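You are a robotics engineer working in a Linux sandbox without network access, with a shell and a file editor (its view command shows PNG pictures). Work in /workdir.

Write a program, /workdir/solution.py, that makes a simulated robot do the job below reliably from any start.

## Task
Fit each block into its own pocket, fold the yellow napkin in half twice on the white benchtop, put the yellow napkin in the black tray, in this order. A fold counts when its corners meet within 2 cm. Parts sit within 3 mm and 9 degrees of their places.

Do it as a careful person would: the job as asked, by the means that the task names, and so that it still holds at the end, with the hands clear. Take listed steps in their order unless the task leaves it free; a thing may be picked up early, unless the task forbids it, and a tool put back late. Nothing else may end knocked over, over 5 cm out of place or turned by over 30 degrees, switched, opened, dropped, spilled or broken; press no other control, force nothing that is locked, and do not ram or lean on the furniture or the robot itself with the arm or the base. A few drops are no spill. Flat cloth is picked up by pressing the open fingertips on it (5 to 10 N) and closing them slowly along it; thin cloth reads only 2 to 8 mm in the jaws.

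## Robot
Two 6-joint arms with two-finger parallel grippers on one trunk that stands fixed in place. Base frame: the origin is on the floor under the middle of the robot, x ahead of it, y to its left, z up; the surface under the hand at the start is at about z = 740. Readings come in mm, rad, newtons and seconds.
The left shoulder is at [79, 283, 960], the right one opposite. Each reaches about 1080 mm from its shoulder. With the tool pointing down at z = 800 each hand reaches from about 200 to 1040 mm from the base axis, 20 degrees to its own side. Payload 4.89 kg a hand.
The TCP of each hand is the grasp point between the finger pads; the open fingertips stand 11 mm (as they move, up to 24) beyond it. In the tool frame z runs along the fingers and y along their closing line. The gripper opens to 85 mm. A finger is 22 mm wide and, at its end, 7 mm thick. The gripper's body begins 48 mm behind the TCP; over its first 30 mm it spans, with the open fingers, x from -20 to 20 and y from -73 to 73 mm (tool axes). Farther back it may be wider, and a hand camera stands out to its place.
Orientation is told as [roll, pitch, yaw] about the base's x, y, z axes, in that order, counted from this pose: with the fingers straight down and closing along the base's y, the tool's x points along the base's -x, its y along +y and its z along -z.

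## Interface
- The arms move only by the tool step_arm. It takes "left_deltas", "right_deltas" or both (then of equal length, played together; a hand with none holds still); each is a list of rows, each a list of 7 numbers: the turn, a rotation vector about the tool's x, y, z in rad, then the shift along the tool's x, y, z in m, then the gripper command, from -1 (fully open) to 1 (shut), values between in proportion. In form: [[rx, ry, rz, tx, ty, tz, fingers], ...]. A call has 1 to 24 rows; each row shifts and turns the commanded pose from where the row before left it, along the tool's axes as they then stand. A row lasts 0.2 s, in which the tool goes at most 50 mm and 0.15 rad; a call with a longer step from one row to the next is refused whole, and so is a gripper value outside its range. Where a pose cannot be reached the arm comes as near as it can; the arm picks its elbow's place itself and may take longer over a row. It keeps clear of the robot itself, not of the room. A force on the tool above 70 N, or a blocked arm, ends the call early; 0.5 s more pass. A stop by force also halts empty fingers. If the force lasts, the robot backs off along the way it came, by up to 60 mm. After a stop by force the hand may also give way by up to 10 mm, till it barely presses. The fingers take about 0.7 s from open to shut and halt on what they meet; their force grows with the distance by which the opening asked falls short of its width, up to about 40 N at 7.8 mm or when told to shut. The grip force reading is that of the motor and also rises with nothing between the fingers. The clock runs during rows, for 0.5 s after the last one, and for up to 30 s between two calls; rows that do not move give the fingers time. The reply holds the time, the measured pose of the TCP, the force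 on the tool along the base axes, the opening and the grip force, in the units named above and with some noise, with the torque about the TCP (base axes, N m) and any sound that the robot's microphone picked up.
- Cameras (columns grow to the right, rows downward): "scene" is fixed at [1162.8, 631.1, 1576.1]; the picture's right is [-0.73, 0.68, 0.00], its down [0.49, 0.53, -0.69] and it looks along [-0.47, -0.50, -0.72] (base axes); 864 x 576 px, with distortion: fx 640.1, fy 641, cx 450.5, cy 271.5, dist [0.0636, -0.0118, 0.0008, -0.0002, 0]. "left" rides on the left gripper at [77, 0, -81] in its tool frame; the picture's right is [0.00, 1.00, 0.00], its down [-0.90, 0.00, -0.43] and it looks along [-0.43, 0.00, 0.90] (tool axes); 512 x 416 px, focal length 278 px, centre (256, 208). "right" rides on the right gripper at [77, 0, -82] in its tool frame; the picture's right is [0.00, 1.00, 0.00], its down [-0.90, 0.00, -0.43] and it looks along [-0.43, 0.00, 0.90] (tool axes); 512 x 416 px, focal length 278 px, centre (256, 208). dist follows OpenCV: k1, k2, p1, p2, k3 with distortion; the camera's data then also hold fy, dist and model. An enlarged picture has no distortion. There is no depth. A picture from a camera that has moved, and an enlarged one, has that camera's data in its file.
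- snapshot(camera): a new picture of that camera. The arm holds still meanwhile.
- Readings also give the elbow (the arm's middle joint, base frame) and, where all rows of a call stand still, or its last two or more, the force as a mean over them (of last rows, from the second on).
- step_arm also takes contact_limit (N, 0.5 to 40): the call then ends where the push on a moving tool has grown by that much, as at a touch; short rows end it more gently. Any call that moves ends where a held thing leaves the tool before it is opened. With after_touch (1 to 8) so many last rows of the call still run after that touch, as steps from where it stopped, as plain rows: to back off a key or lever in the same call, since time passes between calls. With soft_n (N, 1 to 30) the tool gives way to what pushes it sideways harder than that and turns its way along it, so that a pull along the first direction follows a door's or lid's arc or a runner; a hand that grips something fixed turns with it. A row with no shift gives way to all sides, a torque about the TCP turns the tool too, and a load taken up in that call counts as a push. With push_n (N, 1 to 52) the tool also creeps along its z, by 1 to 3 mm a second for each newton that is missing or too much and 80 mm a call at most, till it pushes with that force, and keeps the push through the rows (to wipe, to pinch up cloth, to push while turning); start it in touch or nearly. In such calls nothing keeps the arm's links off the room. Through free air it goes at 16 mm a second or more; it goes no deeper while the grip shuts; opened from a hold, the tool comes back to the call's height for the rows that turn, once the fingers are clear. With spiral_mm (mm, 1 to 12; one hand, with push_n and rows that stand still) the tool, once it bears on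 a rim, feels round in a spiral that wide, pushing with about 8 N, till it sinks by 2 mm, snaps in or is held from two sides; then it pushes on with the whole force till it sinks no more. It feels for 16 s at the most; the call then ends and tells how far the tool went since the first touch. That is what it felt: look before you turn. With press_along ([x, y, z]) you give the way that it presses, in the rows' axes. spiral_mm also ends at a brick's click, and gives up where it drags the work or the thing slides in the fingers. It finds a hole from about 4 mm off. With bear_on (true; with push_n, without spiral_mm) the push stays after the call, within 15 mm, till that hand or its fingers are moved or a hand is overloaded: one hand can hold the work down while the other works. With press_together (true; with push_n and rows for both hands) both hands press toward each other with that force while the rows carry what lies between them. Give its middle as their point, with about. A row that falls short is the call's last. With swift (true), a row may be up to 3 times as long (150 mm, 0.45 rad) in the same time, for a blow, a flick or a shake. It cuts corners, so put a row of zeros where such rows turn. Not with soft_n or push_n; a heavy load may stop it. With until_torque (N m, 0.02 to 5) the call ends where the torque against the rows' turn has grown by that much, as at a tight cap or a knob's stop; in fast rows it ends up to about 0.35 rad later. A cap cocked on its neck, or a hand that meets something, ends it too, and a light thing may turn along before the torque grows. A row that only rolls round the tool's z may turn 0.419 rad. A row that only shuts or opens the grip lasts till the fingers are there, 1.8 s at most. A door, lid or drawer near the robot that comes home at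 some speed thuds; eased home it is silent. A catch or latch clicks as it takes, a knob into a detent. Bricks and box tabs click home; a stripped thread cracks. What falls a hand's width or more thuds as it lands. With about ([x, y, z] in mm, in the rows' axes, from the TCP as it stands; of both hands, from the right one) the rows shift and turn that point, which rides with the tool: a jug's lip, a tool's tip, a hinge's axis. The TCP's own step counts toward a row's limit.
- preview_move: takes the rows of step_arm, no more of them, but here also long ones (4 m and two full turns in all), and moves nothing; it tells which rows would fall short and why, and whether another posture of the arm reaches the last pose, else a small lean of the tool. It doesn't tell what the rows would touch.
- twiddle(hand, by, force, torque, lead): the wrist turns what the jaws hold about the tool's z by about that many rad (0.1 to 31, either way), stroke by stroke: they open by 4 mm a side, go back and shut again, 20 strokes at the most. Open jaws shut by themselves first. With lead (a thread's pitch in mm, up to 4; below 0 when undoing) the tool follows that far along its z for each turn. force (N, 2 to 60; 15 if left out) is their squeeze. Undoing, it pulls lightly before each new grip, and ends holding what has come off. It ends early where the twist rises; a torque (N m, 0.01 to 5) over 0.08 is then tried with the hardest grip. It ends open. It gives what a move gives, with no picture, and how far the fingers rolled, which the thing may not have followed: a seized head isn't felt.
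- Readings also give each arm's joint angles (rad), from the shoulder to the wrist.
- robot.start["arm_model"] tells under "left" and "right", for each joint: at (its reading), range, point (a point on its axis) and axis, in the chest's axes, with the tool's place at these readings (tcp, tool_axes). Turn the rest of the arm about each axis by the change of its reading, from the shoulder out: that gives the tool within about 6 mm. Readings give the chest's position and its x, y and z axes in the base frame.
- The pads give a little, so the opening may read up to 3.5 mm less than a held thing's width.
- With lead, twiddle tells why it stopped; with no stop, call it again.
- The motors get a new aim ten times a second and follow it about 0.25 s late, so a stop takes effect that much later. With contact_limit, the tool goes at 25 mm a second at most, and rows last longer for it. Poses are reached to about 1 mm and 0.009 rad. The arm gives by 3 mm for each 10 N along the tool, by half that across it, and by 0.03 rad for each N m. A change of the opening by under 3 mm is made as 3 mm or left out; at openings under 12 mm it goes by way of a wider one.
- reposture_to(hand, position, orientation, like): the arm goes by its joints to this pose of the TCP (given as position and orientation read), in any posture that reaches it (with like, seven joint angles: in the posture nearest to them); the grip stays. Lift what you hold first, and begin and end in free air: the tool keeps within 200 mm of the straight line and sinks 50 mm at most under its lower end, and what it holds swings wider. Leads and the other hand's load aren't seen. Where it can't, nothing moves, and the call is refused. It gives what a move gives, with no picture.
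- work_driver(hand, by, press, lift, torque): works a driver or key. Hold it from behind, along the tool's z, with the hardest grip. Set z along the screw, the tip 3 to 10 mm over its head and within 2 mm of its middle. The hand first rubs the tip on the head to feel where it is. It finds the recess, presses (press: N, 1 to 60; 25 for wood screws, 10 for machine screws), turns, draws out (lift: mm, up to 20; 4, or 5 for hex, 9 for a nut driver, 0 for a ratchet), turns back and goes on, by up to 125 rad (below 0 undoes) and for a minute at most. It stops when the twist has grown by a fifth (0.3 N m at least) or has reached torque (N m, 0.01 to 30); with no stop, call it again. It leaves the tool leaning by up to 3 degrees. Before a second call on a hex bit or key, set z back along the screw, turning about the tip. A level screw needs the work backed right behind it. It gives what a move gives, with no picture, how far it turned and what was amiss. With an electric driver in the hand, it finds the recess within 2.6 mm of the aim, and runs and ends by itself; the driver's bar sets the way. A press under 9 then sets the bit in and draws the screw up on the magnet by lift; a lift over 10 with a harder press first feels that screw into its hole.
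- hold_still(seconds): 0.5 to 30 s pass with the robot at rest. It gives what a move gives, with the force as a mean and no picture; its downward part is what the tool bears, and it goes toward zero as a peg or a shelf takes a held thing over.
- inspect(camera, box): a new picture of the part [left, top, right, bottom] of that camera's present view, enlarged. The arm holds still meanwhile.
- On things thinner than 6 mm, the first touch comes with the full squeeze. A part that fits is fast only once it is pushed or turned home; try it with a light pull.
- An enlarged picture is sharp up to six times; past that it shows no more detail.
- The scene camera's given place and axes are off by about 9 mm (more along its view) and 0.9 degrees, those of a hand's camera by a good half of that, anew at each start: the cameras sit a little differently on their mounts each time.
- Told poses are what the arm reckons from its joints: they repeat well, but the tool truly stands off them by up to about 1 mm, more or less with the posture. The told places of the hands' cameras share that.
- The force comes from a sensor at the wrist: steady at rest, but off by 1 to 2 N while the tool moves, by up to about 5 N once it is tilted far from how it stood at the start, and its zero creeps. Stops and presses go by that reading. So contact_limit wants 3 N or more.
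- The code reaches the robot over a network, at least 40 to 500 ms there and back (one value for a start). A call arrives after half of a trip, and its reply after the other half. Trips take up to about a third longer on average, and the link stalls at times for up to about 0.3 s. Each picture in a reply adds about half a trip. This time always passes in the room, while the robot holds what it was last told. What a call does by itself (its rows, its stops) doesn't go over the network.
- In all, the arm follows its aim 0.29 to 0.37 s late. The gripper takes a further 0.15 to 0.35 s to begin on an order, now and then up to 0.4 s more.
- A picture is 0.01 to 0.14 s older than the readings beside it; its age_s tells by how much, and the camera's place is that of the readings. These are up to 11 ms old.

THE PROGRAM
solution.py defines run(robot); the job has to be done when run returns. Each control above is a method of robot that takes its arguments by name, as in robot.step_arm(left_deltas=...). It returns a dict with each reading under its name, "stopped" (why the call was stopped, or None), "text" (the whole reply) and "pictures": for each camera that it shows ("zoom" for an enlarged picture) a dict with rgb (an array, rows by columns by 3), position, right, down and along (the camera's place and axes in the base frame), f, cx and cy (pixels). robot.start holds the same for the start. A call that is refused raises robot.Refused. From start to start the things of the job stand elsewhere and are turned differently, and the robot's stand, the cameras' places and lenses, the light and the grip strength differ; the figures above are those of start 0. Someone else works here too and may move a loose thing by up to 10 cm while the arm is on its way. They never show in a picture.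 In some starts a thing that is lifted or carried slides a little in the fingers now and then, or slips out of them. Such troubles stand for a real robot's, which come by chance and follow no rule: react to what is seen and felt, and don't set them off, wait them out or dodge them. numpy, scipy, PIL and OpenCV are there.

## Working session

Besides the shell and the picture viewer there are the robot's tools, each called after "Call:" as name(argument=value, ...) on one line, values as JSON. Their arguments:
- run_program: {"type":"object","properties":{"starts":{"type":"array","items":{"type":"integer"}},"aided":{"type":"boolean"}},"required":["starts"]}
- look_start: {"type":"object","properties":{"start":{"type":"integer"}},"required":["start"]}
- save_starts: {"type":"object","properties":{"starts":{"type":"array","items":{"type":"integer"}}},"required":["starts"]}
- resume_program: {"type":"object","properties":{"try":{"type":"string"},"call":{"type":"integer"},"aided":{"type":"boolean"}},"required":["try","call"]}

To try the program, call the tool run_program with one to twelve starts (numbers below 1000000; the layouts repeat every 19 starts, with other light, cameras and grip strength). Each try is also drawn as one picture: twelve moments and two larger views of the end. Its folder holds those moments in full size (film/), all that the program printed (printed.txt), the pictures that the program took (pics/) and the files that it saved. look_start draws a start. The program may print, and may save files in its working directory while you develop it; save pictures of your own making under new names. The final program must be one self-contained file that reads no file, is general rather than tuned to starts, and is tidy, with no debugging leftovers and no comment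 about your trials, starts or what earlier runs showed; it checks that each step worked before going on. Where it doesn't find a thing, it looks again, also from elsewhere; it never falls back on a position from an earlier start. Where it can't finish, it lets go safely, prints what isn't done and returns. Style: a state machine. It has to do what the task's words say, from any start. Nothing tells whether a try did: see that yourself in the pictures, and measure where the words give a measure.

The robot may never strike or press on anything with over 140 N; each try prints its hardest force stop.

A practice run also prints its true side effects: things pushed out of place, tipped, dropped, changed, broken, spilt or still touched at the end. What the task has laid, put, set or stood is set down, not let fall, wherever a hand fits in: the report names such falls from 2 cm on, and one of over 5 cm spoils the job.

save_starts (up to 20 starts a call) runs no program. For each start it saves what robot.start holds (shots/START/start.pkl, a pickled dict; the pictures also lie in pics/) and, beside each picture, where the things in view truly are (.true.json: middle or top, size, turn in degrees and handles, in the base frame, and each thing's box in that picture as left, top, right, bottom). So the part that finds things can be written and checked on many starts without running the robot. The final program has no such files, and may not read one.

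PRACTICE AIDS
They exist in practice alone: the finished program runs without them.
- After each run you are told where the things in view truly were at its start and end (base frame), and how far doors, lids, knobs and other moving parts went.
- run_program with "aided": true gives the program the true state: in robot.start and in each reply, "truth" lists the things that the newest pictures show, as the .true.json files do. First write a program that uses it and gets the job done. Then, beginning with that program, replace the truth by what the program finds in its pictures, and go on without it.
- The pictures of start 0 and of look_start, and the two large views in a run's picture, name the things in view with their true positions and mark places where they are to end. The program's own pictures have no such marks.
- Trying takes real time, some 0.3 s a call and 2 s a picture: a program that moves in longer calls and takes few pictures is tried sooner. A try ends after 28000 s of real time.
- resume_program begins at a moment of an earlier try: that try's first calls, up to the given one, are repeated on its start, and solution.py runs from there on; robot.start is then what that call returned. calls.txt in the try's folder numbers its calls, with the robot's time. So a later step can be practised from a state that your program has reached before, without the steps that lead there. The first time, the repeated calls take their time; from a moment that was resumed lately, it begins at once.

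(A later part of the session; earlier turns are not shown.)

```bash
cd /workdir; python3 -c "
import json,pickle
for i in range(19):
    T={}
    for c in ['left','right','scene']:
        for t in json.load(open(f'shots/{i}/pics/000_{c}.true.json'))['things']: T[t['name']]=t
    s=pickle.load(open(f'shots/{i}/start.pkl','rb'))
    P=s['pictures']
    print('==',i,s['left_position'],s['right_position'],s['chest position'],P['scene']['position'],P['scene']['f'], P['left']['f'],P['right']['f'],'dist' in P['left'])
    for n,t in T.items():
        if 'napkin' in n: print('\n  ',n,t['centre'],t.get('own_corners'),t.get('lies_open'),t['top_z'])
        elif n.endswith('block'): print(' ',n[:4],[int(a) for a in t['centre'][:2]],end='')
        else: print('  ',n,t.get('centre',t.get('top')),t['size'],t['yaw'],end='')
    print()
"
```

```text
== 0 [563.7, 355.6, 1061.6] [552.4, -93.5, 1060.3] [0.1, -0.0, 959.9] [1162.8  631.1 1576.1] 640.1 278.4 278.4 False
   block board [870.0, 206.0, 750.0] [168.0, 168.0, 20.0] -166.0  squa [629, 130]  roun [719, 278]  hexa [887, 413]  tria [674, 456]  oblo [701, 374]  half [745, 428]  pent [680, 546]  oval [622, 239]  trap [799, 361]
   yellow napkin [798.0, -49.0, 760.0] [[791.0, 41.0, 741.0], [737.0, -65.0, 741.0], [842.0, -188.0, 741.0], [879.0, 5.0, 741.0]] 0.28 804.0
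   white benchtop [925.0, 0.0, 740.0] [1280.0, 690.0] -90.0   kit tray [770.0, -335.0, 744.0] [234.0, 234.0] -90.0
== 1 [655.5, 371.5, 1050.3] [550.9, -103.0, 1029.9] [0.1, -0.1, 960.1] [ 785.4 -821.7 1402.9] 545.4 278.4 278.4 False
   block board [864.0, 245.0, 750.0] [168.0, 168.0, 20.0] 150.0  squa [513, 512]  roun [768, 477]  hexa [724, 398]  tria [542, 155]  oblo [615, 276]  half [545, 348]  pent [482, -8]  oval [661, 328]  trap [610, 212]
   yellow napkin [746.0, -53.0, 762.0] [[690.0, 20.0, 741.0], [682.0, -73.0, 741.0], [812.0, -150.0, 744.0], [762.0, 49.0, 743.0]] 0.26 810.0
   kit tray [620.0, -385.0, 744.0] [234.0, 234.0] -90.0   black tray [620.0, -385.0, 755.0] [240.0, 240.0, 30.0] -90.0
== 2 [617.8, 395.1, 982.9] [552.1, -97.8, 1061.5] [-0.1, -0.0, 959.9] [1018.  -663.1 1457.6] 545.1 278.4 278.4 False
   block board [846.0, 208.0, 750.0] [168.0, 168.0, 20.0] -165.0  squa [832, 399]  roun [560, 447]  hexa [549, 139]  tria [677, 345]  oblo [626, 516]  half [588, 379]  pent [608, 211]  oval [513, 362]  trap [698, 189]
   yellow napkin [688.0, -66.0, 768.0] [[660.0, 22.0, 741.0], [641.0, -83.0, 741.0], [758.0, -187.0, 741.0], [752.0, 15.0, 741.0]] 0.28 821.0
   white benchtop [825.0, 0.0, 740.0] [1280.0, 690.0] -90.0   kit tray [670.0, -335.0, 744.0] [234.0, 234.0] -90.0   black tray [670.0, -335.0, 755.0] [240.0, 240.0, 30.0] -90.0
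== 3 [616.8, 294.3, 1014.6] [569.4, -250.3, 1059.0] [-0.1, -0.1, 960.0] [ 979.7 -846.4 1442.9] 552.8 278.4 278.4 False
   block board [728.0, 160.0, 750.0] [168.0, 168.0, 20.0] 175.0  squa [740, 415]  roun [557, 255]  hexa [770, -46]  tria [692, 20]  oblo [703, 314]  half [518, 179]  pent [827, 317]  oval [568, -62]  trap [765, 296]
   yellow napkin [768.0, -153.0, 761.0] [[741.0, -73.0, 741.0], [708.0, -156.0, 741.0], [823.0, -318.0, 741.0], [816.0, -55.0, 741.0]] 0.32 813.0
   white benchtop [825.0, -150.0, 740.0] [1280.0, 690.0] -90.0   kit tray [670.0, -485.0, 744.0] [234.0, 234.0] -90.0   black tray [670.0, -485.0, 755.0] [240.0, 240.0, 30.0] -90.0
== 4 [676.5, 430.8, 990.0] [556.1, -73.2, 1049.2] [0.2, 0.2, 959.9] [ 977.2 -534.6 1622.2] 529.6 278.4 278.4 False
   block board [885.0, 152.0, 750.0] [168.0, 168.0, 20.0] -3.0  squa [447, 497]  roun [523, 419]  hexa [591, 267]  tria [584, 531]  oblo [477, 290]  half [711, 532]  pent [600, 349]  oval [708, 187]  trap [558, 119]
   yellow napkin [646.0, -67.0, 763.0] [[631.0, 17.0, 741.0], [584.0, -82.0, 741.0], [711.0, -192.0, 741.0], [712.0, -4.0, 741.0]] 0.3 817.0
   white benchtop [775.0, 0.0, 740.0] [1280.0, 690.0] -90.0   kit tray [620.0, -335.0, 744.0] [234.0, 234.0] -90.0   black tray [620.0, -335.0, 755.0] [240.0, 240.0, 30.0] -90.0
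== 5 [581.6, 343.9, 1010.0] [622.3, -185.7, 1069.9] [-0.1, -0.0, 959.9] [ 160.4 -764.4 1514.8] 681.3 278.4 278.4 False
   block board [712.0, 170.0, 750.0] [168.0, 168.0, 20.0] 179.0  squa [273, 109]  roun [459, 83]  hexa [398, 334]  tria [338, 54]  oblo [328, -7]  half [262, 196]  pent [383, 488]  oval [334, 259]  trap [329, 120]
   yellow napkin [517.0, -167.0, 762.0] [[509.0, -72.0, 741.0], [464.0, -155.0, 741.0], [586.0, -299.0, 741.0], [590.0, -95.0, 742.0]] 0.28 813.0
   white benchtop [575.0, -100.0, 740.0] [1280.0, 690.0] -90.0   kit tray [420.0, -435.0, 744.0] [234.0, 234.0] -90.0
== 6 [533.3, 414.2, 981.1] [553.9, -85.6, 1052.4] [-0.0, -0.1, 959.9] [ 787.6  799.3 1510.7] 537.8 278.4 278.4 False
   block board [874.0, 238.0, 750.0] [168.0, 168.0, 20.0] 153.0  squa [681, 95]  roun [576, 314]  hexa [744, 427]  tria [811, 394]  oblo [616, 377]  half [722, 285]  pent [639, 222]  oval [712, 522]  trap [808, 469]
   yellow napkin [824.0, -35.0, 763.0] [[783.0, 43.0, 741.0], [757.0, -54.0, 740.0], [914.0, -124.0, 741.0], [880.0, 50.0, 741.0]] 0.25 806.0
   white benchtop [875.0, 0.0, 740.0] [1280.0, 690.0] -90.0   kit tray [720.0, -335.0, 744.0] [234.0, 234.0] -90.0   black tray [720.0, -335.0, 755.0] [240.0, 240.0, 30.0] -90.0
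== 7 [577.8, 300.8, 1071.7] [533.3, -173.1, 980.2] [-0.1, -0.1, 960.1] [ 847.  -792.  1458.1] 503.0 278.4 278.4 False
   block board [807.0, 142.0, 750.0] [168.0, 168.0, 20.0] 11.0  squa [705, 505]  roun [740, 284]  hexa [590, 395]  tria [658, 424]  oblo [661, 339]  half [672, 145]  pent [579, 226]  oval [641, 510]  trap [862, 371]
   yellow napkin [761.0, -118.0, 763.0] [[722.0, -28.0, 741.0], [724.0, -135.0, 740.0], [879.0, -197.0, 741.0], [762.0, -29.0, 741.0]] 0.27 810.0
   white benchtop [825.0, -50.0, 740.0] [1280.0, 690.0] -90.0   kit tray [670.0, -385.0, 744.0] [234.0, 234.0] -90.0   black tray [670.0, -385.0, 755.0] [240.0, 240.0, 30.0] -90.0
== 8 [614.5, 249.7, 1053.2] [580.1, -221.7, 1006.1] [-0.0, 0.1, 959.9] [  43.2 -783.8 1510.3] 800.8 278.4 278.4 False
   block board [607.0, 133.0, 750.0] [168.0, 168.0, 20.0] -93.0  squa [393, 206]  roun [374, 33]  hexa [463, 261]  tria [399, 97]  oblo [467, 102]  half [504, -14]  pent [306, 191]  oval [499, 345]  trap [554, 402]
   yellow napkin [544.0, -230.0, 761.0] [[520.0, -143.0, 740.0], [470.0, -244.0, 741.0], [606.0, -360.0, 741.0], [575.0, -145.0, 741.0]] 0.28 809.0
   white benchtop [625.0, -150.0, 740.0] [1280.0, 690.0] -90.0   kit tray [470.0, -485.0, 744.0] [234.0, 234.0] -90.0   black tray [470.0, -485.0, 755.0] [240.0, 240.0, 30.0] -90.0
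== 9 [674.5, 344.9, 1066.2] [550.9, -103.5, 1027.3] [-0.2, 0.0, 959.9] [ 763.4 -750.6 1444.9] 540.8 278.4 278.4 False
   block board [846.0, 225.0, 750.0] [168.0, 168.0, 20.0] -21.0  squa [539, 433]  roun [610, 184]  hexa [622, 402]  tria [693, 355]  oblo [694, 273]  half [514, 122]  pent [682, 520]  oval [550, 299]  trap [519, 526]
   yellow napkin [705.0, -23.0, 762.0] [[711.0, 70.0, 741.0], [635.0, -2.0, 741.0], [736.0, -167.0, 741.0], [796.0, 21.0, 741.0]] 0.34 808.0
   white benchtop [775.0, 0.0, 740.0] [1280.0, 690.0] -90.0   kit tray [620.0, -335.0, 744.0] [234.0, 234.0] -90.0   black tray [620.0, -335.0, 755.0] [240.0, 240.0, 30.0] -90.0
== 10 [458.0, 383.8, 1033.0] [560.0, -28.0, 1070.5] [-0.0, 0.1, 960.0] [ 874.7  692.4 1660.7] 527.5 278.4 278.4 False
   block board [824.0, 242.0, 750.0] [168.0, 168.0, 20.0] -87.0  squa [664, 375]  roun [492, 573]  hexa [487, 333]  tria [780, 567]  oblo [718, 408]  half [718, 486]  pent [532, 443]  oval [697, 247]  trap [593, 290]
   yellow napkin [607.0, 38.0, 762.0] [[601.0, 125.0, 741.0], [536.0, 51.0, 741.0], [648.0, -113.0, 741.0], [683.0, 112.0, 741.0]] 0.29 813.0
   white benchtop [775.0, 50.0, 740.0] [1280.0, 690.0] -90.0   kit tray [620.0, -285.0, 744.0] [234.0, 234.0] -90.0   black tray [620.0, -285.0, 755.0] [240.0, 240.0, 30.0] -90.0
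== 11 [582.5, 417.4, 1030.4] [538.5, -157.0, 1065.8] [-0.0, -0.0, 960.1] [1034.1 -605.7 1586.1] 504.1 278.4 278.4 False
   block board [1011.0, 255.0, 750.0] [168.0, 168.0, 20.0] -12.0  squa [775, 447]  roun [647, 406]  hexa [851, 119]  tria [704, 307]  oblo [728, 103]  half [887, 493]  pent [953, 530]  oval [736, 213]  trap [720, 558]
   yellow napkin [821.0, -66.0, 760.0] [[768.0, 3.0, 741.0], [772.0, -103.0, 741.0], [882.0, -180.0, 741.0], [850.0, 36.0, 741.0]] 0.26 800.0
   white benchtop [925.0, 0.0, 740.0] [1280.0, 690.0] -90.0   kit tray [770.0, -335.0, 744.0] [234.0, 234.0] -90.0   black tray [770.0, -335.0, 755.0] [240.0, 240.0, 30.0] -90.0
== 12 [655.7, 417.4, 1009.3] [674.1, -269.8, 1075.8] [-0.0, 0.1, 960.0] [ 259.3 -820.5 1433.1] 630.4 278.4 278.4 False
   block board [888.0, 245.0, 750.0] [168.0, 168.0, 20.0] 24.0  squa [697, 105]  roun [660, 400]  hexa [582, 96]  tria [609, 281]  oblo [511, -36]  half [740, 335]  pent [714, 241]  oval [588, 156]  trap [587, 365]
   yellow napkin [716.0, -201.0, 760.0] [[712.0, -94.0, 741.0], [650.0, -169.0, 741.0], [702.0, -326.0, 743.0], [767.0, -130.0, 741.0]] 0.28 801.0
   white benchtop [825.0, -150.0, 740.0] [1280.0, 690.0] -90.0   kit tray [670.0, -485.0, 744.0] [234.0, 234.0] -90.0   black tray [670.0, -485.0, 755.0] [240.0, 240.0, 30.0] -90.0
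== 13 [568.4, 465.5, 1069.5] [613.1, -69.5, 1007.2] [-0.1, -0.1, 959.9] [ 918.6 -569.  1583.4] 531.4 278.4 278.4 False
   block board [714.0, 231.0, 750.0] [168.0, 168.0, 20.0] 63.0  squa [428, 175]  roun [495, 193]  hexa [515, 343]  tria [568, 551]  oblo [461, 64]  half [735, 468]  pent [760, 406]  oval [544, 406]  trap [498, 131]
   yellow napkin [577.0, -39.0, 759.0] [[571.0, 53.0, 741.0], [516.0, -38.0, 741.0], [626.0, -182.0, 741.0], [634.0, 47.0, 741.0]] 0.29 804.0
   white benchtop [725.0, 0.0, 740.0] [1280.0, 690.0] -90.0   kit tray [570.0, -335.0, 744.0] [234.0, 234.0] -90.0   black tray [570.0, -335.0, 755.0] [240.0, 240.0, 30.0] -90.0
== 14 [591.2, 237.2, 992.6] [623.3, -282.3, 1007.3] [0.0, -0.1, 960.1] [ 840.1 -915.9 1441.5] 532.4 278.4 278.4 False
   block board [858.0, 168.0, 750.0] [168.0, 168.0, 20.0] -88.0  squa [1018, 222]  roun [876, -22]  hexa [824, 342]  tria [659, 202]  oblo [656, 345]  half [795, 38]  pent [711, 292]  oval [664, 74]  trap [720, -53]
   yellow napkin [835.0, -177.0, 761.0] [[791.0, -96.0, 741.0], [775.0, -188.0, 741.0], [946.0, -256.0, 741.0], [842.0, -91.0, 741.0]] 0.3 806.0
   white benchtop [925.0, -150.0, 740.0] [1280.0, 690.0] -90.0   kit tray [770.0, -485.0, 744.0] [234.0, 234.0] -90.0   black tray [770.0, -485.0, 755.0] [240.0, 240.0, 30.0] -90.0
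== 15 [632.1, 253.7, 1054.6] [635.2, -339.9, 984.2] [0.1, 0.1, 960.1] [1025.  -911.4 1399. ] 539.2 278.4 278.4 False
   block board [955.0, 77.0, 750.0] [168.0, 168.0, 20.0] 40.0  squa [925, 253]  roun [708, 32]  hexa [652, -49]  tria [817, 362]  oblo [677, 112]  half [810, 13]  pent [741, 303]  oval [792, 108]  trap [647, 395]
   yellow napkin [818.0, -199.0, 760.0] [[808.0, -108.0, 741.0], [742.0, -179.0, 741.0], [819.0, -292.0, 741.0], [905.0, -139.0, 741.0]] 0.27 806.0
   white benchtop [925.0, -150.0, 740.0] [1280.0, 690.0] -90.0   kit tray [770.0, -485.0, 744.0] [234.0, 234.0] -90.0   black tray [770.0, -485.0, 755.0] [240.0, 240.0, 30.0] -90.0
== 16 [668.0, 450.1, 1051.0] [604.5, -135.9, 1052.9] [0.2, -0.1, 960.2] [1169.9 -408.6 1690.5] 554.4 278.4 278.4 False
   block board [984.0, 212.0, 750.0] [168.0, 168.0, 20.0] -167.0  squa [639, 424]  roun [780, 490]  hexa [709, 484]  tria [677, 184]  oblo [797, 103]  half [652, 88]  pent [782, 328]  oval [671, 347]  trap [696, 249]
   yellow napkin [874.0, -107.0, 759.0] [[879.0, -15.0, 741.0], [828.0, -71.0, 741.0], [921.0, -231.0, 741.0], [940.0, -30.0, 741.0]] 0.3 799.0
   white benchtop [925.0, -50.0, 740.0] [1280.0, 690.0] -90.0   kit tray [770.0, -385.0, 744.0] [234.0, 234.0] -90.0   black tray [770.0, -385.0, 755.0] [240.0, 240.0, 30.0] -90.0
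== 17 [530.8, 179.5, 1011.7] [576.7, -220.1, 1048.3] [-0.1, 0.1, 960.0] [ 959.1 -808.1 1434.6] 571.9 278.4 278.4 False
   block board [875.0, 127.0, 750.0] [168.0, 168.0, 20.0] -98.0  squa [655, 81]  roun [564, 411]  hexa [717, 192]  tria [512, 209]  oblo [619, 343]  half [546, 28]  pent [575, 252]  oval [737, -6]  trap [577, 173]
   yellow napkin [645.0, -122.0, 762.0] [[643.0, -36.0, 741.0], [582.0, -106.0, 741.0], [699.0, -256.0, 741.0], [705.0, -50.0, 743.0]] 0.29 814.0
   white benchtop [825.0, -100.0, 740.0] [1280.0, 690.0] -90.0   kit tray [670.0, -435.0, 744.0] [234.0, 234.0] -90.0   black tray [670.0, -435.0, 755.0] [240.0, 240.0, 30.0] -90.0
== 18 [676.2, 366.8, 1048.6] [586.4, -224.5, 997.3] [0.2, 0.0, 960.1] [ -86.5 -986.7 1574.9] 800.8 278.4 278.4 False
   block board [813.0, 282.0, 750.0] [168.0, 168.0, 20.0] -45.0  squa [586, 479]  roun [665, 469]  hexa [623, 58]  tria [536, 263]  oblo [664, 263]  half [665, 179]  pent [866, 51]  oval [538, 14]  trap [529, 413]
   yellow napkin [741.0, -171.0, 762.0] [[708.0, -99.0, 741.0], [670.0, -184.0, 741.0], [769.0, -288.0, 741.0], [782.0, -109.0, 741.0]] 0.26 813.0
   white benchtop [825.0, -100.0, 740.0] [1280.0, 690.0] -90.0   kit tray [670.0, -435.0, 744.0] [234.0, 234.0] -90.0   black tray [670.0, -435.0, 755.0] [240.0, 240.0, 30.0] -90.0
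```

```bash
cd /workdir; mkdir -p dev; cat > dev/mini.py <<'EOF'
import time, pickle
import numpy as np, cv2
from scipy.spatial.transform import Rotation as Rot
R0=np.diag([-1.,1.,-1.])
def ori(yaw=0,pitch=0,roll=0):
    return Rot.from_euler('xyz',[roll,pitch,yaw]).as_matrix()@R0
class Rig:
    def __init__(s,robot):
        s.r=robot; s.last=robot.start; s.g={'left':-1,'right':-1}; s.n=0
    def pose(s,h):
        return np.array(s.last[h+'_position'],float), Rot.from_euler('xyz',s.last[h+'_orientation']).as_matrix()@R0
    def call(s,name,**kw):
        t=time.time()
        r=getattr(s.r,name)(**kw)
        if 'left_position' in r: s.last=r
        print(name,'real %.1f'%(time.time()-t),'t',r.get('t'),'stop',r.get('stopped'),list(r.get('pictures',{}).keys()))
        return r
    def rows(s,h,pts,g=None):
        p,R=s.pose(h); out=[]
        for i,(q,Q) in enumerate(pts):
            out.append(list(Rot.from_matrix(R.T@Q).as_rotvec())+list(R.T@(q-p)/1000)+[s.g[h] if g is None else g[i]]); p,R=q,Q
        return [[float(a) for a in r] for r in out]
    def line(s,h,q,Q,n):
        p,R=s.pose(h); w=Rot.from_matrix(R.T@Q).as_rotvec()
        return [(p+(q-p)*k/n,R@Rot.from_rotvec(w*k/n).as_matrix()) for k in range(1,n+1)]
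    def go(s,step=45,**T):
        kw={k:T.pop(k) for k in list(T) if k not in('left','right')}
        n=1
        for h,(q,Q) in T.items():
            p,R=s.pose(h); n=max(n,int(np.ceil(np.linalg.norm(np.array(q)-p)/step)),int(np.ceil(Rot.from_matrix(R.T@Q).magnitude()/0.14)))
        rows={h:s.rows(h,s.line(h,np.array(q,float),Q,n)) for h,(q,Q) in T.items()}
        for i in range(0,n,24):
            r=s.call('step_arm',**{h+'_deltas':v[i:i+24] for h,v in rows.items()},**kw)
            if r['stopped']: break
        for h in T: print('  ',h,r[h+'_position'],r[h+'_orientation'],r[h+'_force'],r[h+'_gripper_width'],'aim',np.round(T[h][0],1))
        return r
    def save(s,r,name):
        pickle.dump(r,open(name+'.pkl','wb'))
def truth(r,name):
    for t in r.get('truth',[]):
        if t['name']==name: return t
EOF
cat > dev/e1.py <<'EOF'
def run(robot):
    g=Rig(robot)
    print(type(robot.start['truth']))
    T=robot.start['truth']
    T={t['name']:t for t in T}
    b=np.array(T['block board']['centre']); n=np.array(T['yellow napkin']['centre'])
    Q=ori(0,np.radians(25.5))
    def cam_at(c,Q): return np.array(c)-Q@np.array([77,0,-81.])
    r=g.go(left=(cam_at(b+[40,0,270],Q),Q))
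    print(r['text'])
    r=g.call('snapshot',camera='left'); g.save(r,'a0'); print(r['text'])
    r=g.call('inspect',camera='left',box=[156,66,356,266]); g.save(r,'a1'); print(r['text'], {k:(v if k!='rgb' else v.shape) for k,v in r['pictures']['zoom'].items()})
    r=g.call('inspect',camera='left',box=[0,0,512,416]); g.save(r,'a2'); print({k:(v if k!='rgb' else v.shape) for k,v in r['pictures']['zoom'].items()})
    r=g.call('inspect',camera='left',box=[216,126,296,206]); g.save(r,'a3'); print({k:(v if k!='rgb' else v.shape) for k,v in r['pictures']['zoom'].items()})
    r=g.go(left=([600,450,1000],ori()))
    r=g.go(right=(cam_at(n+[40,0,330],Q),Q))
    r=g.call('inspect',camera='right',box=[106,30,406,300]); g.save(r,'a4')
    print(truth(r,'yellow napkin'))
    c=np.array(T['yellow napkin']['own_corners'][2])
    g.g['right']=0.1
    r=g.go(right=(c+[-5,15,80],ori(0.3)))
    r=g.call('snapshot',camera='right')
    r=g.go(right=(c+[-5,15,35],ori(0.3)))
    r=g.go(right=(c+[-5,15,10],ori(0.3)),step=4,contact_limit=5)
    print(r['text'])
    r=g.call('step_arm',right_deltas=[[0,0,0,0,0,0,float(x)] for x in list(np.linspace(0.1,1,10))+[1,1]],push_n=7); g.g['right']=1
    print(r['text'])
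    r=g.call('snapshot',camera='right')
    p,R=g.pose('right')
    r=g.go(right=(p+[0,0,100],R),step=20)
    r=g.call('snapshot',camera='scene')
    r=g.go(right=([750,-50,1200],R),step=30)
    r=g.call('snapshot',camera='scene')
    print(truth(r,'yellow napkin'))
    r=g.call('hold_still',seconds=3)
    r=g.call('snapshot',camera='scene')
    print(truth(r,'yellow napkin'))
EOF
cat dev/mini.py dev/e1.py > solution.py
```

```text
(no output)
```

Call:
run_program(starts=[0], aided=true)

```text
start 0: the program ran to its end; ended at 30 s after 20 calls; force stops 0; side effects: kit napkin is still touched; picture: runs/002_start0/film.png
truly, at the start (base frame, mm): block board middle [870.0, 206.0, 750.0], turned -166.0 degrees; square block middle [629.0, 130.0, 761.0], turned -89.0 degrees; round block middle [719.0, 278.0, 761.0], turned -158.0 degrees; hexagonal block middle [887.0, 413.0, 761.0], turned 33.0 degrees; triangular block middle [674.0, 456.0, 761.0], turned -155.0 degrees; oblong block middle [701.0, 374.0, 761.0], turned 34.0 degrees; half-round block middle [745.0, 428.0, 761.0], turned -150.0 degrees; pentagonal block middle [680.0, 546.0, 761.0], turned 10.0 degrees; oval block middle [622.0, 239.0, 761.0], turned -18.0 degrees; trapezoid block middle [799.0, 361.0, 761.0], turned -156.0 degrees; yellow napkin middle [798.0, -49.0, 760.0], its own corners [[791.0, 41.0, 741.0], [737.0, -65.0, 741.0], [842.0, -188.0, 741.0], [879.0, 5.0, 741.0]], 28% lying open; white benchtop top [925.0, 0.0, 740.0], turned -90.0 degrees; kit tray top [770.0, -335.0, 744.0], turned -90.0 degrees
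truly, at the end (base frame, mm): block board middle [870.0, 206.0, 750.0], turned -166.0 degrees; square block middle [629.0, 130.0, 761.0], turned -89.0 degrees; round block middle [719.0, 278.0, 761.0], turned -158.0 degrees; hexagonal block middle [887.0, 413.0, 761.0], turned 33.0 degrees; triangular block middle [674.0, 456.0, 761.0], turned -155.0 degrees; oblong block middle [701.0, 374.0, 761.0], turned 34.0 degrees; half-round block middle [745.0, 428.0, 761.0], turned -150.0 degrees; pentagonal block middle [680.0, 546.0, 761.0], turned 10.0 degrees; oval block middle [622.0, 239.0, 761.0], turned -18.0 degrees; trapezoid block middle [799.0, 361.0, 761.0], turned -156.0 degrees; yellow napkin middle [737.0, -52.0, 954.0], its own corners [[785.0, -66.0, 742.0], [709.0, -111.0, 877.0], [752.0, -54.0, 1152.0], [787.0, -82.0, 887.0]], 10% lying open; white benchtop top [925.0, 0.0, 740.0], turned -90.0 degrees; kit tray top [770.0, -335.0, 744.0], turned -90.0 degrees
, -0.08, 0.02]
right_gripper_width: 38.4
right_grip_force: 0.0
right_joint angles: [0.143, 1.0, 0.0, 1.058, 2.059, 1.574, -0.162]
right_elbow: [413.1, -362.0, 1188.9]
right joints allow a turn about the tool's z of: [3.142, -2.793]
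chest position: [0.1, -0.0, 959.9]
chest axes: [[1.0, 0.0, 0.0], [0.0, 1.0, 0.0], [0.0, 0.0, 1.0]]
stopped in row 5 (right hand): the force on the tool changed by as much as was asked; the commanded pose now lies on the row's line, as far along as the tool got
step_arm real 33.3 t 21.0 stop None []
t: 21.0
left_position: [599.2, 449.8, 1000.6]
left_orientation: [0.005, 0.004, -0.002]
left_force: [-0.2, -0.2, -0.3]
left_mean force: [-0.1, -0.19, 0.06]
left_ft_torque: [0.03, -0.03, 0.0]
left_gripper_width: 85.2
left_grip_force: 0.1
left_joint angles: [-0.302, 0.136, 0.0, 1.796, 1.929, 1.578, -0.304]
left_elbow: [116.9, 430.0, 1381.1]
right_position: [837.8, -173.1, 765.6]
right_orientation: [-0.002, -0.007, 0.3]
right_force: [0.2, 0.6, 7.4]
right_mean force: [0.11, 0.07, 7.04]
right_ft_torque: [-0.06, 0.0, 0.0]
right_gripper_width: 3.2
right_grip_force: 11.0
right_joint angles: [0.143, 0.998, 0.0, 1.059, 2.065, 1.573, -0.157]
right_elbow: [413.1, -362.2, 1190.1]
right joints allow a turn about the tool's z of: [3.142, -2.793]
chest position: [-0.1, -0.0, 959.9]
chest axes: [[1.0, 0.0, 0.0002], [0.0, 1.0, -0.0001], [-0.0002, 0.0001, 1.0]]
snapshot real 1.3 t None stop None ['right']
step_arm real 9.4 t 22.8 stop None []
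   right [837.1, -173.0, 862.0] [-0.002, -0.004, 0.3] [0.1, -0.1, -0.2] 2.0 aim [ 837.8 -173.1  865.6]
snapshot real 1.5 t None stop None ['scene']
step_arm real 16.8 t 26.2 stop None []
   right [752.9, -54.1, 1186.6] [-0.002, -0.009, 0.3] [0.1, 0.1, -0.3] 2.0 aim [ 750  -50 1200]
snapshot real 1.5 t None stop None ['scene']
{'name': 'yellow napkin', 'centre': [734.0, -53.0, 955.0], 'corners': [[684.0, 5.0, 848.0], [687.0, -114.0, 880.0], [788.0, -90.0, 765.0], [774.0, -14.0, 791.0]], 'top_z': 1173.0, 'own_corners': [[779.0, -73.0, 744.0], [687.0, -114.0, 880.0], [751.0, -53.0, 1153.0], [773.0, -89.0, 886.0]], 'lies_open': 0.1}
hold_still real 10.2 t 29.9 stop None []
snapshot real 1.3 t None stop None ['scene']
{'name': 'yellow napkin', 'centre': [737.0, -51.0, 954.0], 'corners': [[673.0, -7.0, 856.0], [709.0, -111.0, 877.0], [798.0, -72.0, 750.0], [735.0, 5.0, 821.0]], 'top_z': 1172.0, 'own_corners': [[785.0, -65.0, 742.0], [709.0, -111.0, 877.0], [752.0, -54.0, 1152.0], [787.0, -81.0, 887.0]], 'lies_open': 0.1}
```

```bash
cd /workdir; ls -R runs/002_start0 | head -80; cat runs/002_start0/printed.txt | cut -c1-400 | head -120; cat runs/002_start0/calls.txt | cut -c1-200
```

```text
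runs/002_start0:
a0.pkl
a1.pkl
a2.pkl
a3.pkl
a4.pkl
calls.txt
film
film.png
pics
printed.txt
solution.py

runs/002_start0/film:
00_0s.png
01_5s.png
02_5s.png
03_11s.png
04_21s.png
05_21s.png
06_23s.png
07_23s.png
08_26s.png
09_30s.png
10_30s.png
11_30s.png

runs/002_start0/pics:
000_left.json
000_left.png
000_right.json
000_right.png
000_scene.json
000_scene.png
002_left.json
002_left.png
003_zoom.json
003_zoom.png
004_zoom.json
004_zoom.png
005_zoom.json
005_zoom.png
009_zoom.json
009_zoom.png
011_right.json
011_right.png
017_right.json
017_right.png
019_scene.json
019_scene.png
021_scene.json
021_scene.png
023_scene.json
023_scene.png
<class 'list'>
step_arm real 1.9 t 2.5 stop None []
   left [846.6, 243.7, 951.1] [-0.002, 0.326, -0.002] [-0.6, 0.2, -0.8] 85.2 aim [944.6 206.  913.7]
t: 2.5
left_position: [846.6, 243.7, 951.1]
left_orientation: [-0.002, 0.326, -0.002]
left_force: [-0.6, 0.2, -0.8]
left_ft_torque: [-0.05, -0.01, 0.03]
left_gripper_width: 85.2
left_grip_force: 0.0
left_joint angles: [0.049, 1.236, 0.0, 0.042, 0.953, 1.555, 0.044]
left_elbow: [461.0, 394.0, 1099.0]
left hand out of reach, approached as far as the arm can: row 8 (row 8: joint 3 at its end (1 is at the shoulder); short by 25.0 mm and 0.035 rad)
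right_position: [552.6, -93.6, 1060.3]
right_orientation: [0.0, 0.0, 0.0]
right_force: [0.0, 0.4, -0.1]
right_ft_torque: [-0.08, 0.01, 0.0]
right_gripper_width: 85.2
right_grip_force: 0.1
right_joint angles: [0.356, 0.215, 0.0, 1.545, 1.758, 1.571, 0.356]
right_elbow: [142.0, -381.9, 1374.9]
left joints allow a turn about the tool's z of: [2.967, -2.967]
chest position: [0.2, -0.0, 959.9]
chest axes: [[1.0, -0.0001, 0.0], [0.0001, 1.0, 0.0], [0.0, 0.0, 1.0]]
snapshot real 0.6 t None stop None ['left']
taken
inspect real 0.5 t None stop None ['zoom']
2.08 times; it has an f, cx and cy of its own {'position': array([ 799.8,  243.6, 1052.5]), 'right': array([ 0.0011,  1.    , -0.0027]), 'down': array([ 9.930e-01, -7.000e-04,  1.179e-01]), 'along': array([ 0.1179, -0.0028, -0.993 ]), 'f': 579.1, 'cx': 256.0, 'cy': 295.4, 'age_s': 0.047, 'rgb': (416, 512, 3)}
inspect real 0.5 t None stop None ['zoom']
{'position': array([ 799.8,  243.7, 1052.4]), 'right': array([ 0.0011,  1.    , -0.0028]), 'down': array([ 9.931e-01, -7.000e-04,  1.176e-01]), 'along': array([ 0.1176, -0.0029, -0.9931]), 'f': 278.4, 'cx': 256.0, 'cy': 208.0, 'age_s': 0.047, 'rgb': (416, 512, 3)}
inspect real 0.5 t None stop None ['zoom']
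{'position': array([ 799.8,  243.8, 1052.3]), 'right': array([ 0.0011,  1.    , -0.0029]), 'down': array([ 9.931e-01, -6.000e-04,  1.173e-01]), 'along': array([ 0.1173, -0.003 , -0.9931]), 'f': 1447.7, 'cx': 256.0, 'cy': 426.4, 'age_s': 0.047, 'rgb': (416, 512, 3)}
step_arm real 2.5 t 5.4 stop None []
   left [599.0, 450.2, 1000.5] [0.004, 0.002, -0.002] [0.0, 0.3, -0.3] 85.2 aim [ 600  450 1000]
step_arm real 2.6 t 7.8 stop None []
   right [773.2, -62.7, 1006.5] [0.002, 0.306, 0.002] [-1.2, 0.1, -1.4] 85.2 aim [872.6 -49.  983.7]
inspect real 0.6 t None stop None ['zoom']
{'name': 'yellow napkin', 'centre': [798.0, -49.0, 760.0], 'corners': [[727.0, 33.0, 741.0], [833.0, -206.0, 756.0], [886.0, -144.0, 750.0], [779.0, 73.0, 741.0]], 'top_z': 804.0, 'own_corners': [[791.0, 41.0, 741.0], [737.0, -65.0, 741.0], [842.0, -188.0, 741.0], [879.0, 5.0, 741.0]], 'lies_open': 0.28}
step_arm real 1.7 t 9.9 stop None []
   right [836.4, -173.3, 822.7] [0.002, 0.004, 0.297] [-0.3, 0.2, -0.1] 38.0 aim [ 837. -173.  821.]
snapshot real 0.5 t None stop None ['right']
step_arm real 1.8 t 11.1 stop None []
   right [837.4, -173.2, 775.2] [-0.003, -0.004, 0.305] [0.0, -0.1, 0.3] 38.0 aim [ 837. -173.  776.]
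step_arm real 5.3 t 12.7 stop stopped in row 5 (right hand): the force on the tool changed by as much as was asked; the commanded pose now lies on the row's line, as far along as the tool got []
   right [837.8, -173.2, 764.2] [-0.003, -0.002, 0.305] [-0.6, -0.2, 1.8] 38.4 aim [ 837. -173.  751.]
t: 12.7
left_position: [599.4, 449.8, 1000.5]
left_orientation: [0.005, 0.005, -0.002]
left_force: [0.0, 0.2, 0.1]
left_ft_torque: [-0.04, -0.01, 0.0]
left_gripper_width: 85.2
left_grip_force: 0.0
left_joint angles: [-0.302, 0.136, 0.0, 1.796, 1.929, 1.578, -0.304]
left_elbow: [116.9, 430.0, 1381.1]
right_position: [837.8, -173.2, 764.2]
right_orientation: [-0.003, -0.002, 0.305]
right_force: [-0.6, -0.2, 1.8]
right_ft_torque: [-0.03, -0.08, 0.02]
right_gripper_width: 38.4
right_grip_force: 0.0
right_joint angles: [0.143, 1.0, 0.0, 1.058, 2.059, 1.574, -0.162]
right_elbow: [413.1, -362.0, 1188.9]
right joints allow a turn about the tool's z of: [3.142, -2.793]
chest position: [0.1, -0.0, 959.9]
chest axes: [[1.0, 0.0, 0.0], [0.0, 1.0, 0.0], [0.0, 0.0, 1.0]]
stopped in row 5 (right hand): the force on the tool changed by as much as was asked; the commanded pose now lies on the row's line, as far along as the tool got
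step_arm real 33.3 t 21.0 stop None []
t: 21.0
left_position: [599.2, 449.8, 1000.6]
left_orientation: [0.005, 0.004, -0.002]
left_force: [-0.2, -0.2, -0.3]
left_mean force: [-0.1, -0.19, 0.06]
left_ft_torque: [0.03, -0.03, 0.0]
left_gripper_width: 85.2
left_grip_force: 0.1
left_joint angles: [-0.302, 0.136, 0.0, 1.796, 1.929, 1.578, -0.304]
left_elbow: [116.9, 430.0, 1381.1]
right_position: [837.8, -173.1, 765.6]
right_orientation: [-0.002, -0.007, 0.3]
right_force: [0.2, 0.6, 7.4]
right_mean force: [0.11, 0.07, 7.04]
right_ft_torque: [-0.06, 0.0, 0.0]
right_gripper_width: 3.2
right_grip_force: 11.0
right_joint angles: [0.143, 0.998, 0.0, 1.059, 2.065, 1.573, -0.157]
right_elbow: [413.1, -362.2, 1190.1]
right joints allow a turn about the tool's z of: [3.142, -2.793]
chest position: [-0.1, -0.0, 959.9]
chest axes: [[1.0, 0.0, 0.0002], [0.0, 1.0, -0.0001], [-0.0002, 0.0001, 1.0]]
snapshot real 1.3 t None stop None ['right']
step_arm real 9.4 t 22.8 stop None []
   right [837.1, -173.0, 862.0] [-0.002, -0.004, 0.3] [0.1, -0.1, -0.2] 2.0 aim [ 837.8 -173.1  865.6]
snapshot real 1.5 t None stop None ['scene']
step_arm real 16.8 t 26.2 stop None []
   right [752.9, -54.1, 1186.6] [-0.002, -0.009, 0.3] [0.1, 0.1, -0.3] 2.0 aim [ 750  -50 1200]
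snapshot real 1.5 t None stop None ['scene']
{'name': 'yellow napkin', 'centre': [734.0, -53.0, 955.0], 'corners': [[684.0, 5.0, 848.0], [687.0, -114.0, 880.0], [788.0, -90.0, 765.0], [774.0, -14.0, 791.0]], 'top_z': 1173.0, 'own_corners': [[779.0, -73.0, 744.0], [687.0, -114.0, 880.0], [751.0, -53.0, 1153.0], [773.0, -89.0, 886.0]], 'lies_open': 0.1}
hold_still real 10.2 t 29.9 stop None []
snapshot real 1.3 t None stop None ['scene']
{'name': 'yellow napkin', 'centre': [737.0, -51.0, 954.0], 'corners': [[673.0, -7.0, 856.0], [709.0, -111.0, 877.0], [798.0, -72.0, 750.0], [735.0, 5.0, 821.0]], 'top_z': 1172.0, 'own_corners': [[785.0, -65.0, 742.0], [709.0, -111.0, 877.0], [752.0, -54.0, 1152.0], [787.0, -81.0, 887.0]], 'lies_open': 0.1}
1 2.5 s step_arm
2 2.5 s snapshot
3 2.6 s inspect
4 2.7 s inspect
5 2.8 s inspect
6 5.4 s step_arm
7 7.8 s step_arm
8 7.8 s inspect
9 9.9 s step_arm
10 9.9 s snapshot
11 11.1 s step_arm
12 12.7 s step_arm
13 21.0 s step_arm
14 21.1 s snapshot
15 22.8 s step_arm
16 22.9 s snapshot
17 26.2 s step_arm
18 26.3 s snapshot
19 29.9 s hold_still
20 29.9 s snapshot
```

View /workdir/runs/002_start0/film.png

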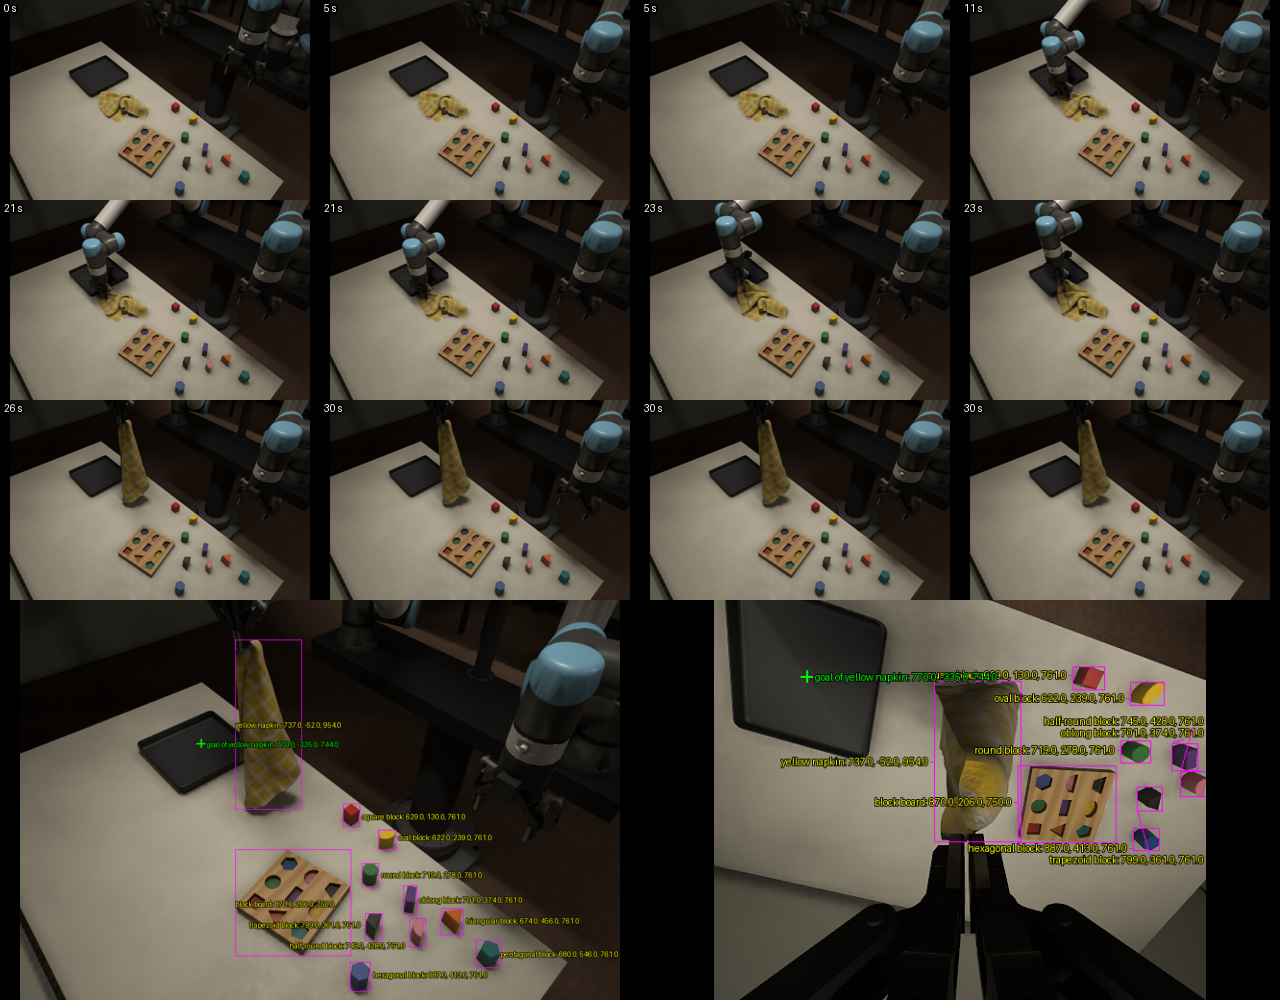

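```bash
cd /workdir; python3 -c "
import cv2, numpy as np
d='runs/002_start0/pics/'
ims=[cv2.imread(d+n+'.png') for n in ['002_left','003_zoom','005_zoom','009_zoom','011_right','017_right']]
cv2.imwrite('v/a.png',np.vstack([np.hstack(ims[:3]),np.hstack(ims[3:])]))
"; pip list 2>/dev/null | head -50; which gcc g++ cc; free -g
```

```text
               total        used        free      shared  buff/cache   available
Mem:               3           0           3           0           0           3
Swap:              0           0           0which: no gcc in (/usr/local/sbin:/usr/local/bin:/usr/sbin:/usr/bin:/sbin:/bin)
which: no g++ in (/usr/local/sbin:/usr/local/bin:/usr/sbin:/usr/bin:/sbin:/bin)
which: no cc in (/usr/local/sbin:/usr/local/bin:/usr/sbin:/usr/bin:/sbin:/bin)
```

View /workdir/v/a.png

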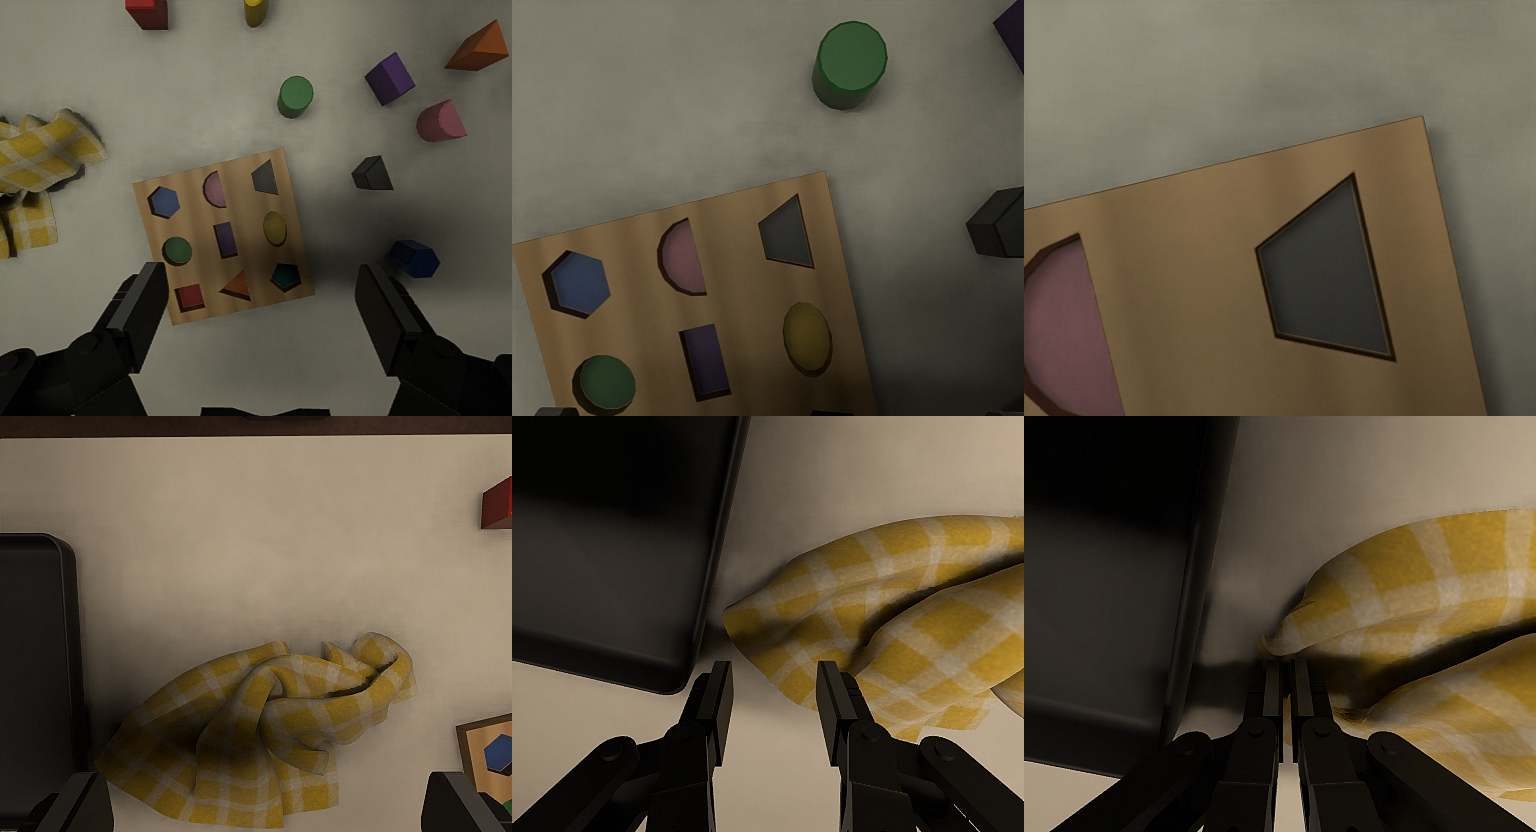

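```bash
cd /workdir; cat > dev/e2.py <<'EOF'
def run(robot):
    g=Rig(robot)
    T={t['name']:t for t in robot.start['truth']}
    b=np.array(T['block board']['centre'])+[0,0,10]
    def view(h,target,yaw,dist,pitch=0,half=100):
        Q=ori(yaw,pitch); along=Q@np.array([-0.43,0,0.90]); down=Q@np.array([-0.9,0,-0.43])
        d=along-0.25*down; d/=np.linalg.norm(d)
        g.go(**{h:(np.array(target)-d*dist-Q@np.array([77,0,-81.]),Q)})
        g.call('hold_still',seconds=0.5)
        print('  settled',g.last[h+'_position'],g.last[h+'_orientation'])
        w=min(256,half*278/dist*1.23); hh=w*416/512
        cy=max(hh,208-70)
        r=g.call('inspect',camera=h,box=[256-w,cy-hh,256+w,cy+hh]); r['pose']=g.last; g.n+=1; g.save(r,'b%02d'%g.n)
    g.go(right=([450,-400,1050],ori()))
    for yaw,dist in [(0,260),(1.3,260),(-1.3,260),(2.6,260),(0,400)]:
        view('left',b,yaw,dist,half=115)
    r=g.call('snapshot',camera='scene')
    for n in T:
        if n.endswith('block'):
            view('left',np.array(T[n]['centre']),0,230,half=45)
    g.go(left=([600,150,950],ori()), right=([520,-160,900],ori(np.pi/2,0)@Rot.from_rotvec([0,0.9,0]).as_matrix()))
    g.call('snapshot',camera='right')
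    g.call('snapshot',camera='scene')
    print(robot.preview_move(left_deltas=[[0,0,0,-0.6,0,0,-1]]))
    for d in [0.3,0.3,0.6,-0.3,-0.6,1,1,-1]:
        r=g.call('step_arm',left_deltas=[[0,0,0,d/1000,0,0,-1],[0,0,0,0,0,0,-1]]); print(d,r['left_position'],r['left_orientation'])
    for d in [0.003,0.003,-0.003,0.01,-0.01]:
        r=g.call('step_arm',left_deltas=[[d,0,d,0,0,0,-1],[0,0,0,0,0,0,-1]]); print(d,r['left_position'],r['left_orientation'])
EOF
cat dev/mini.py dev/e2.py > solution.py
```

```text
(no output)
```

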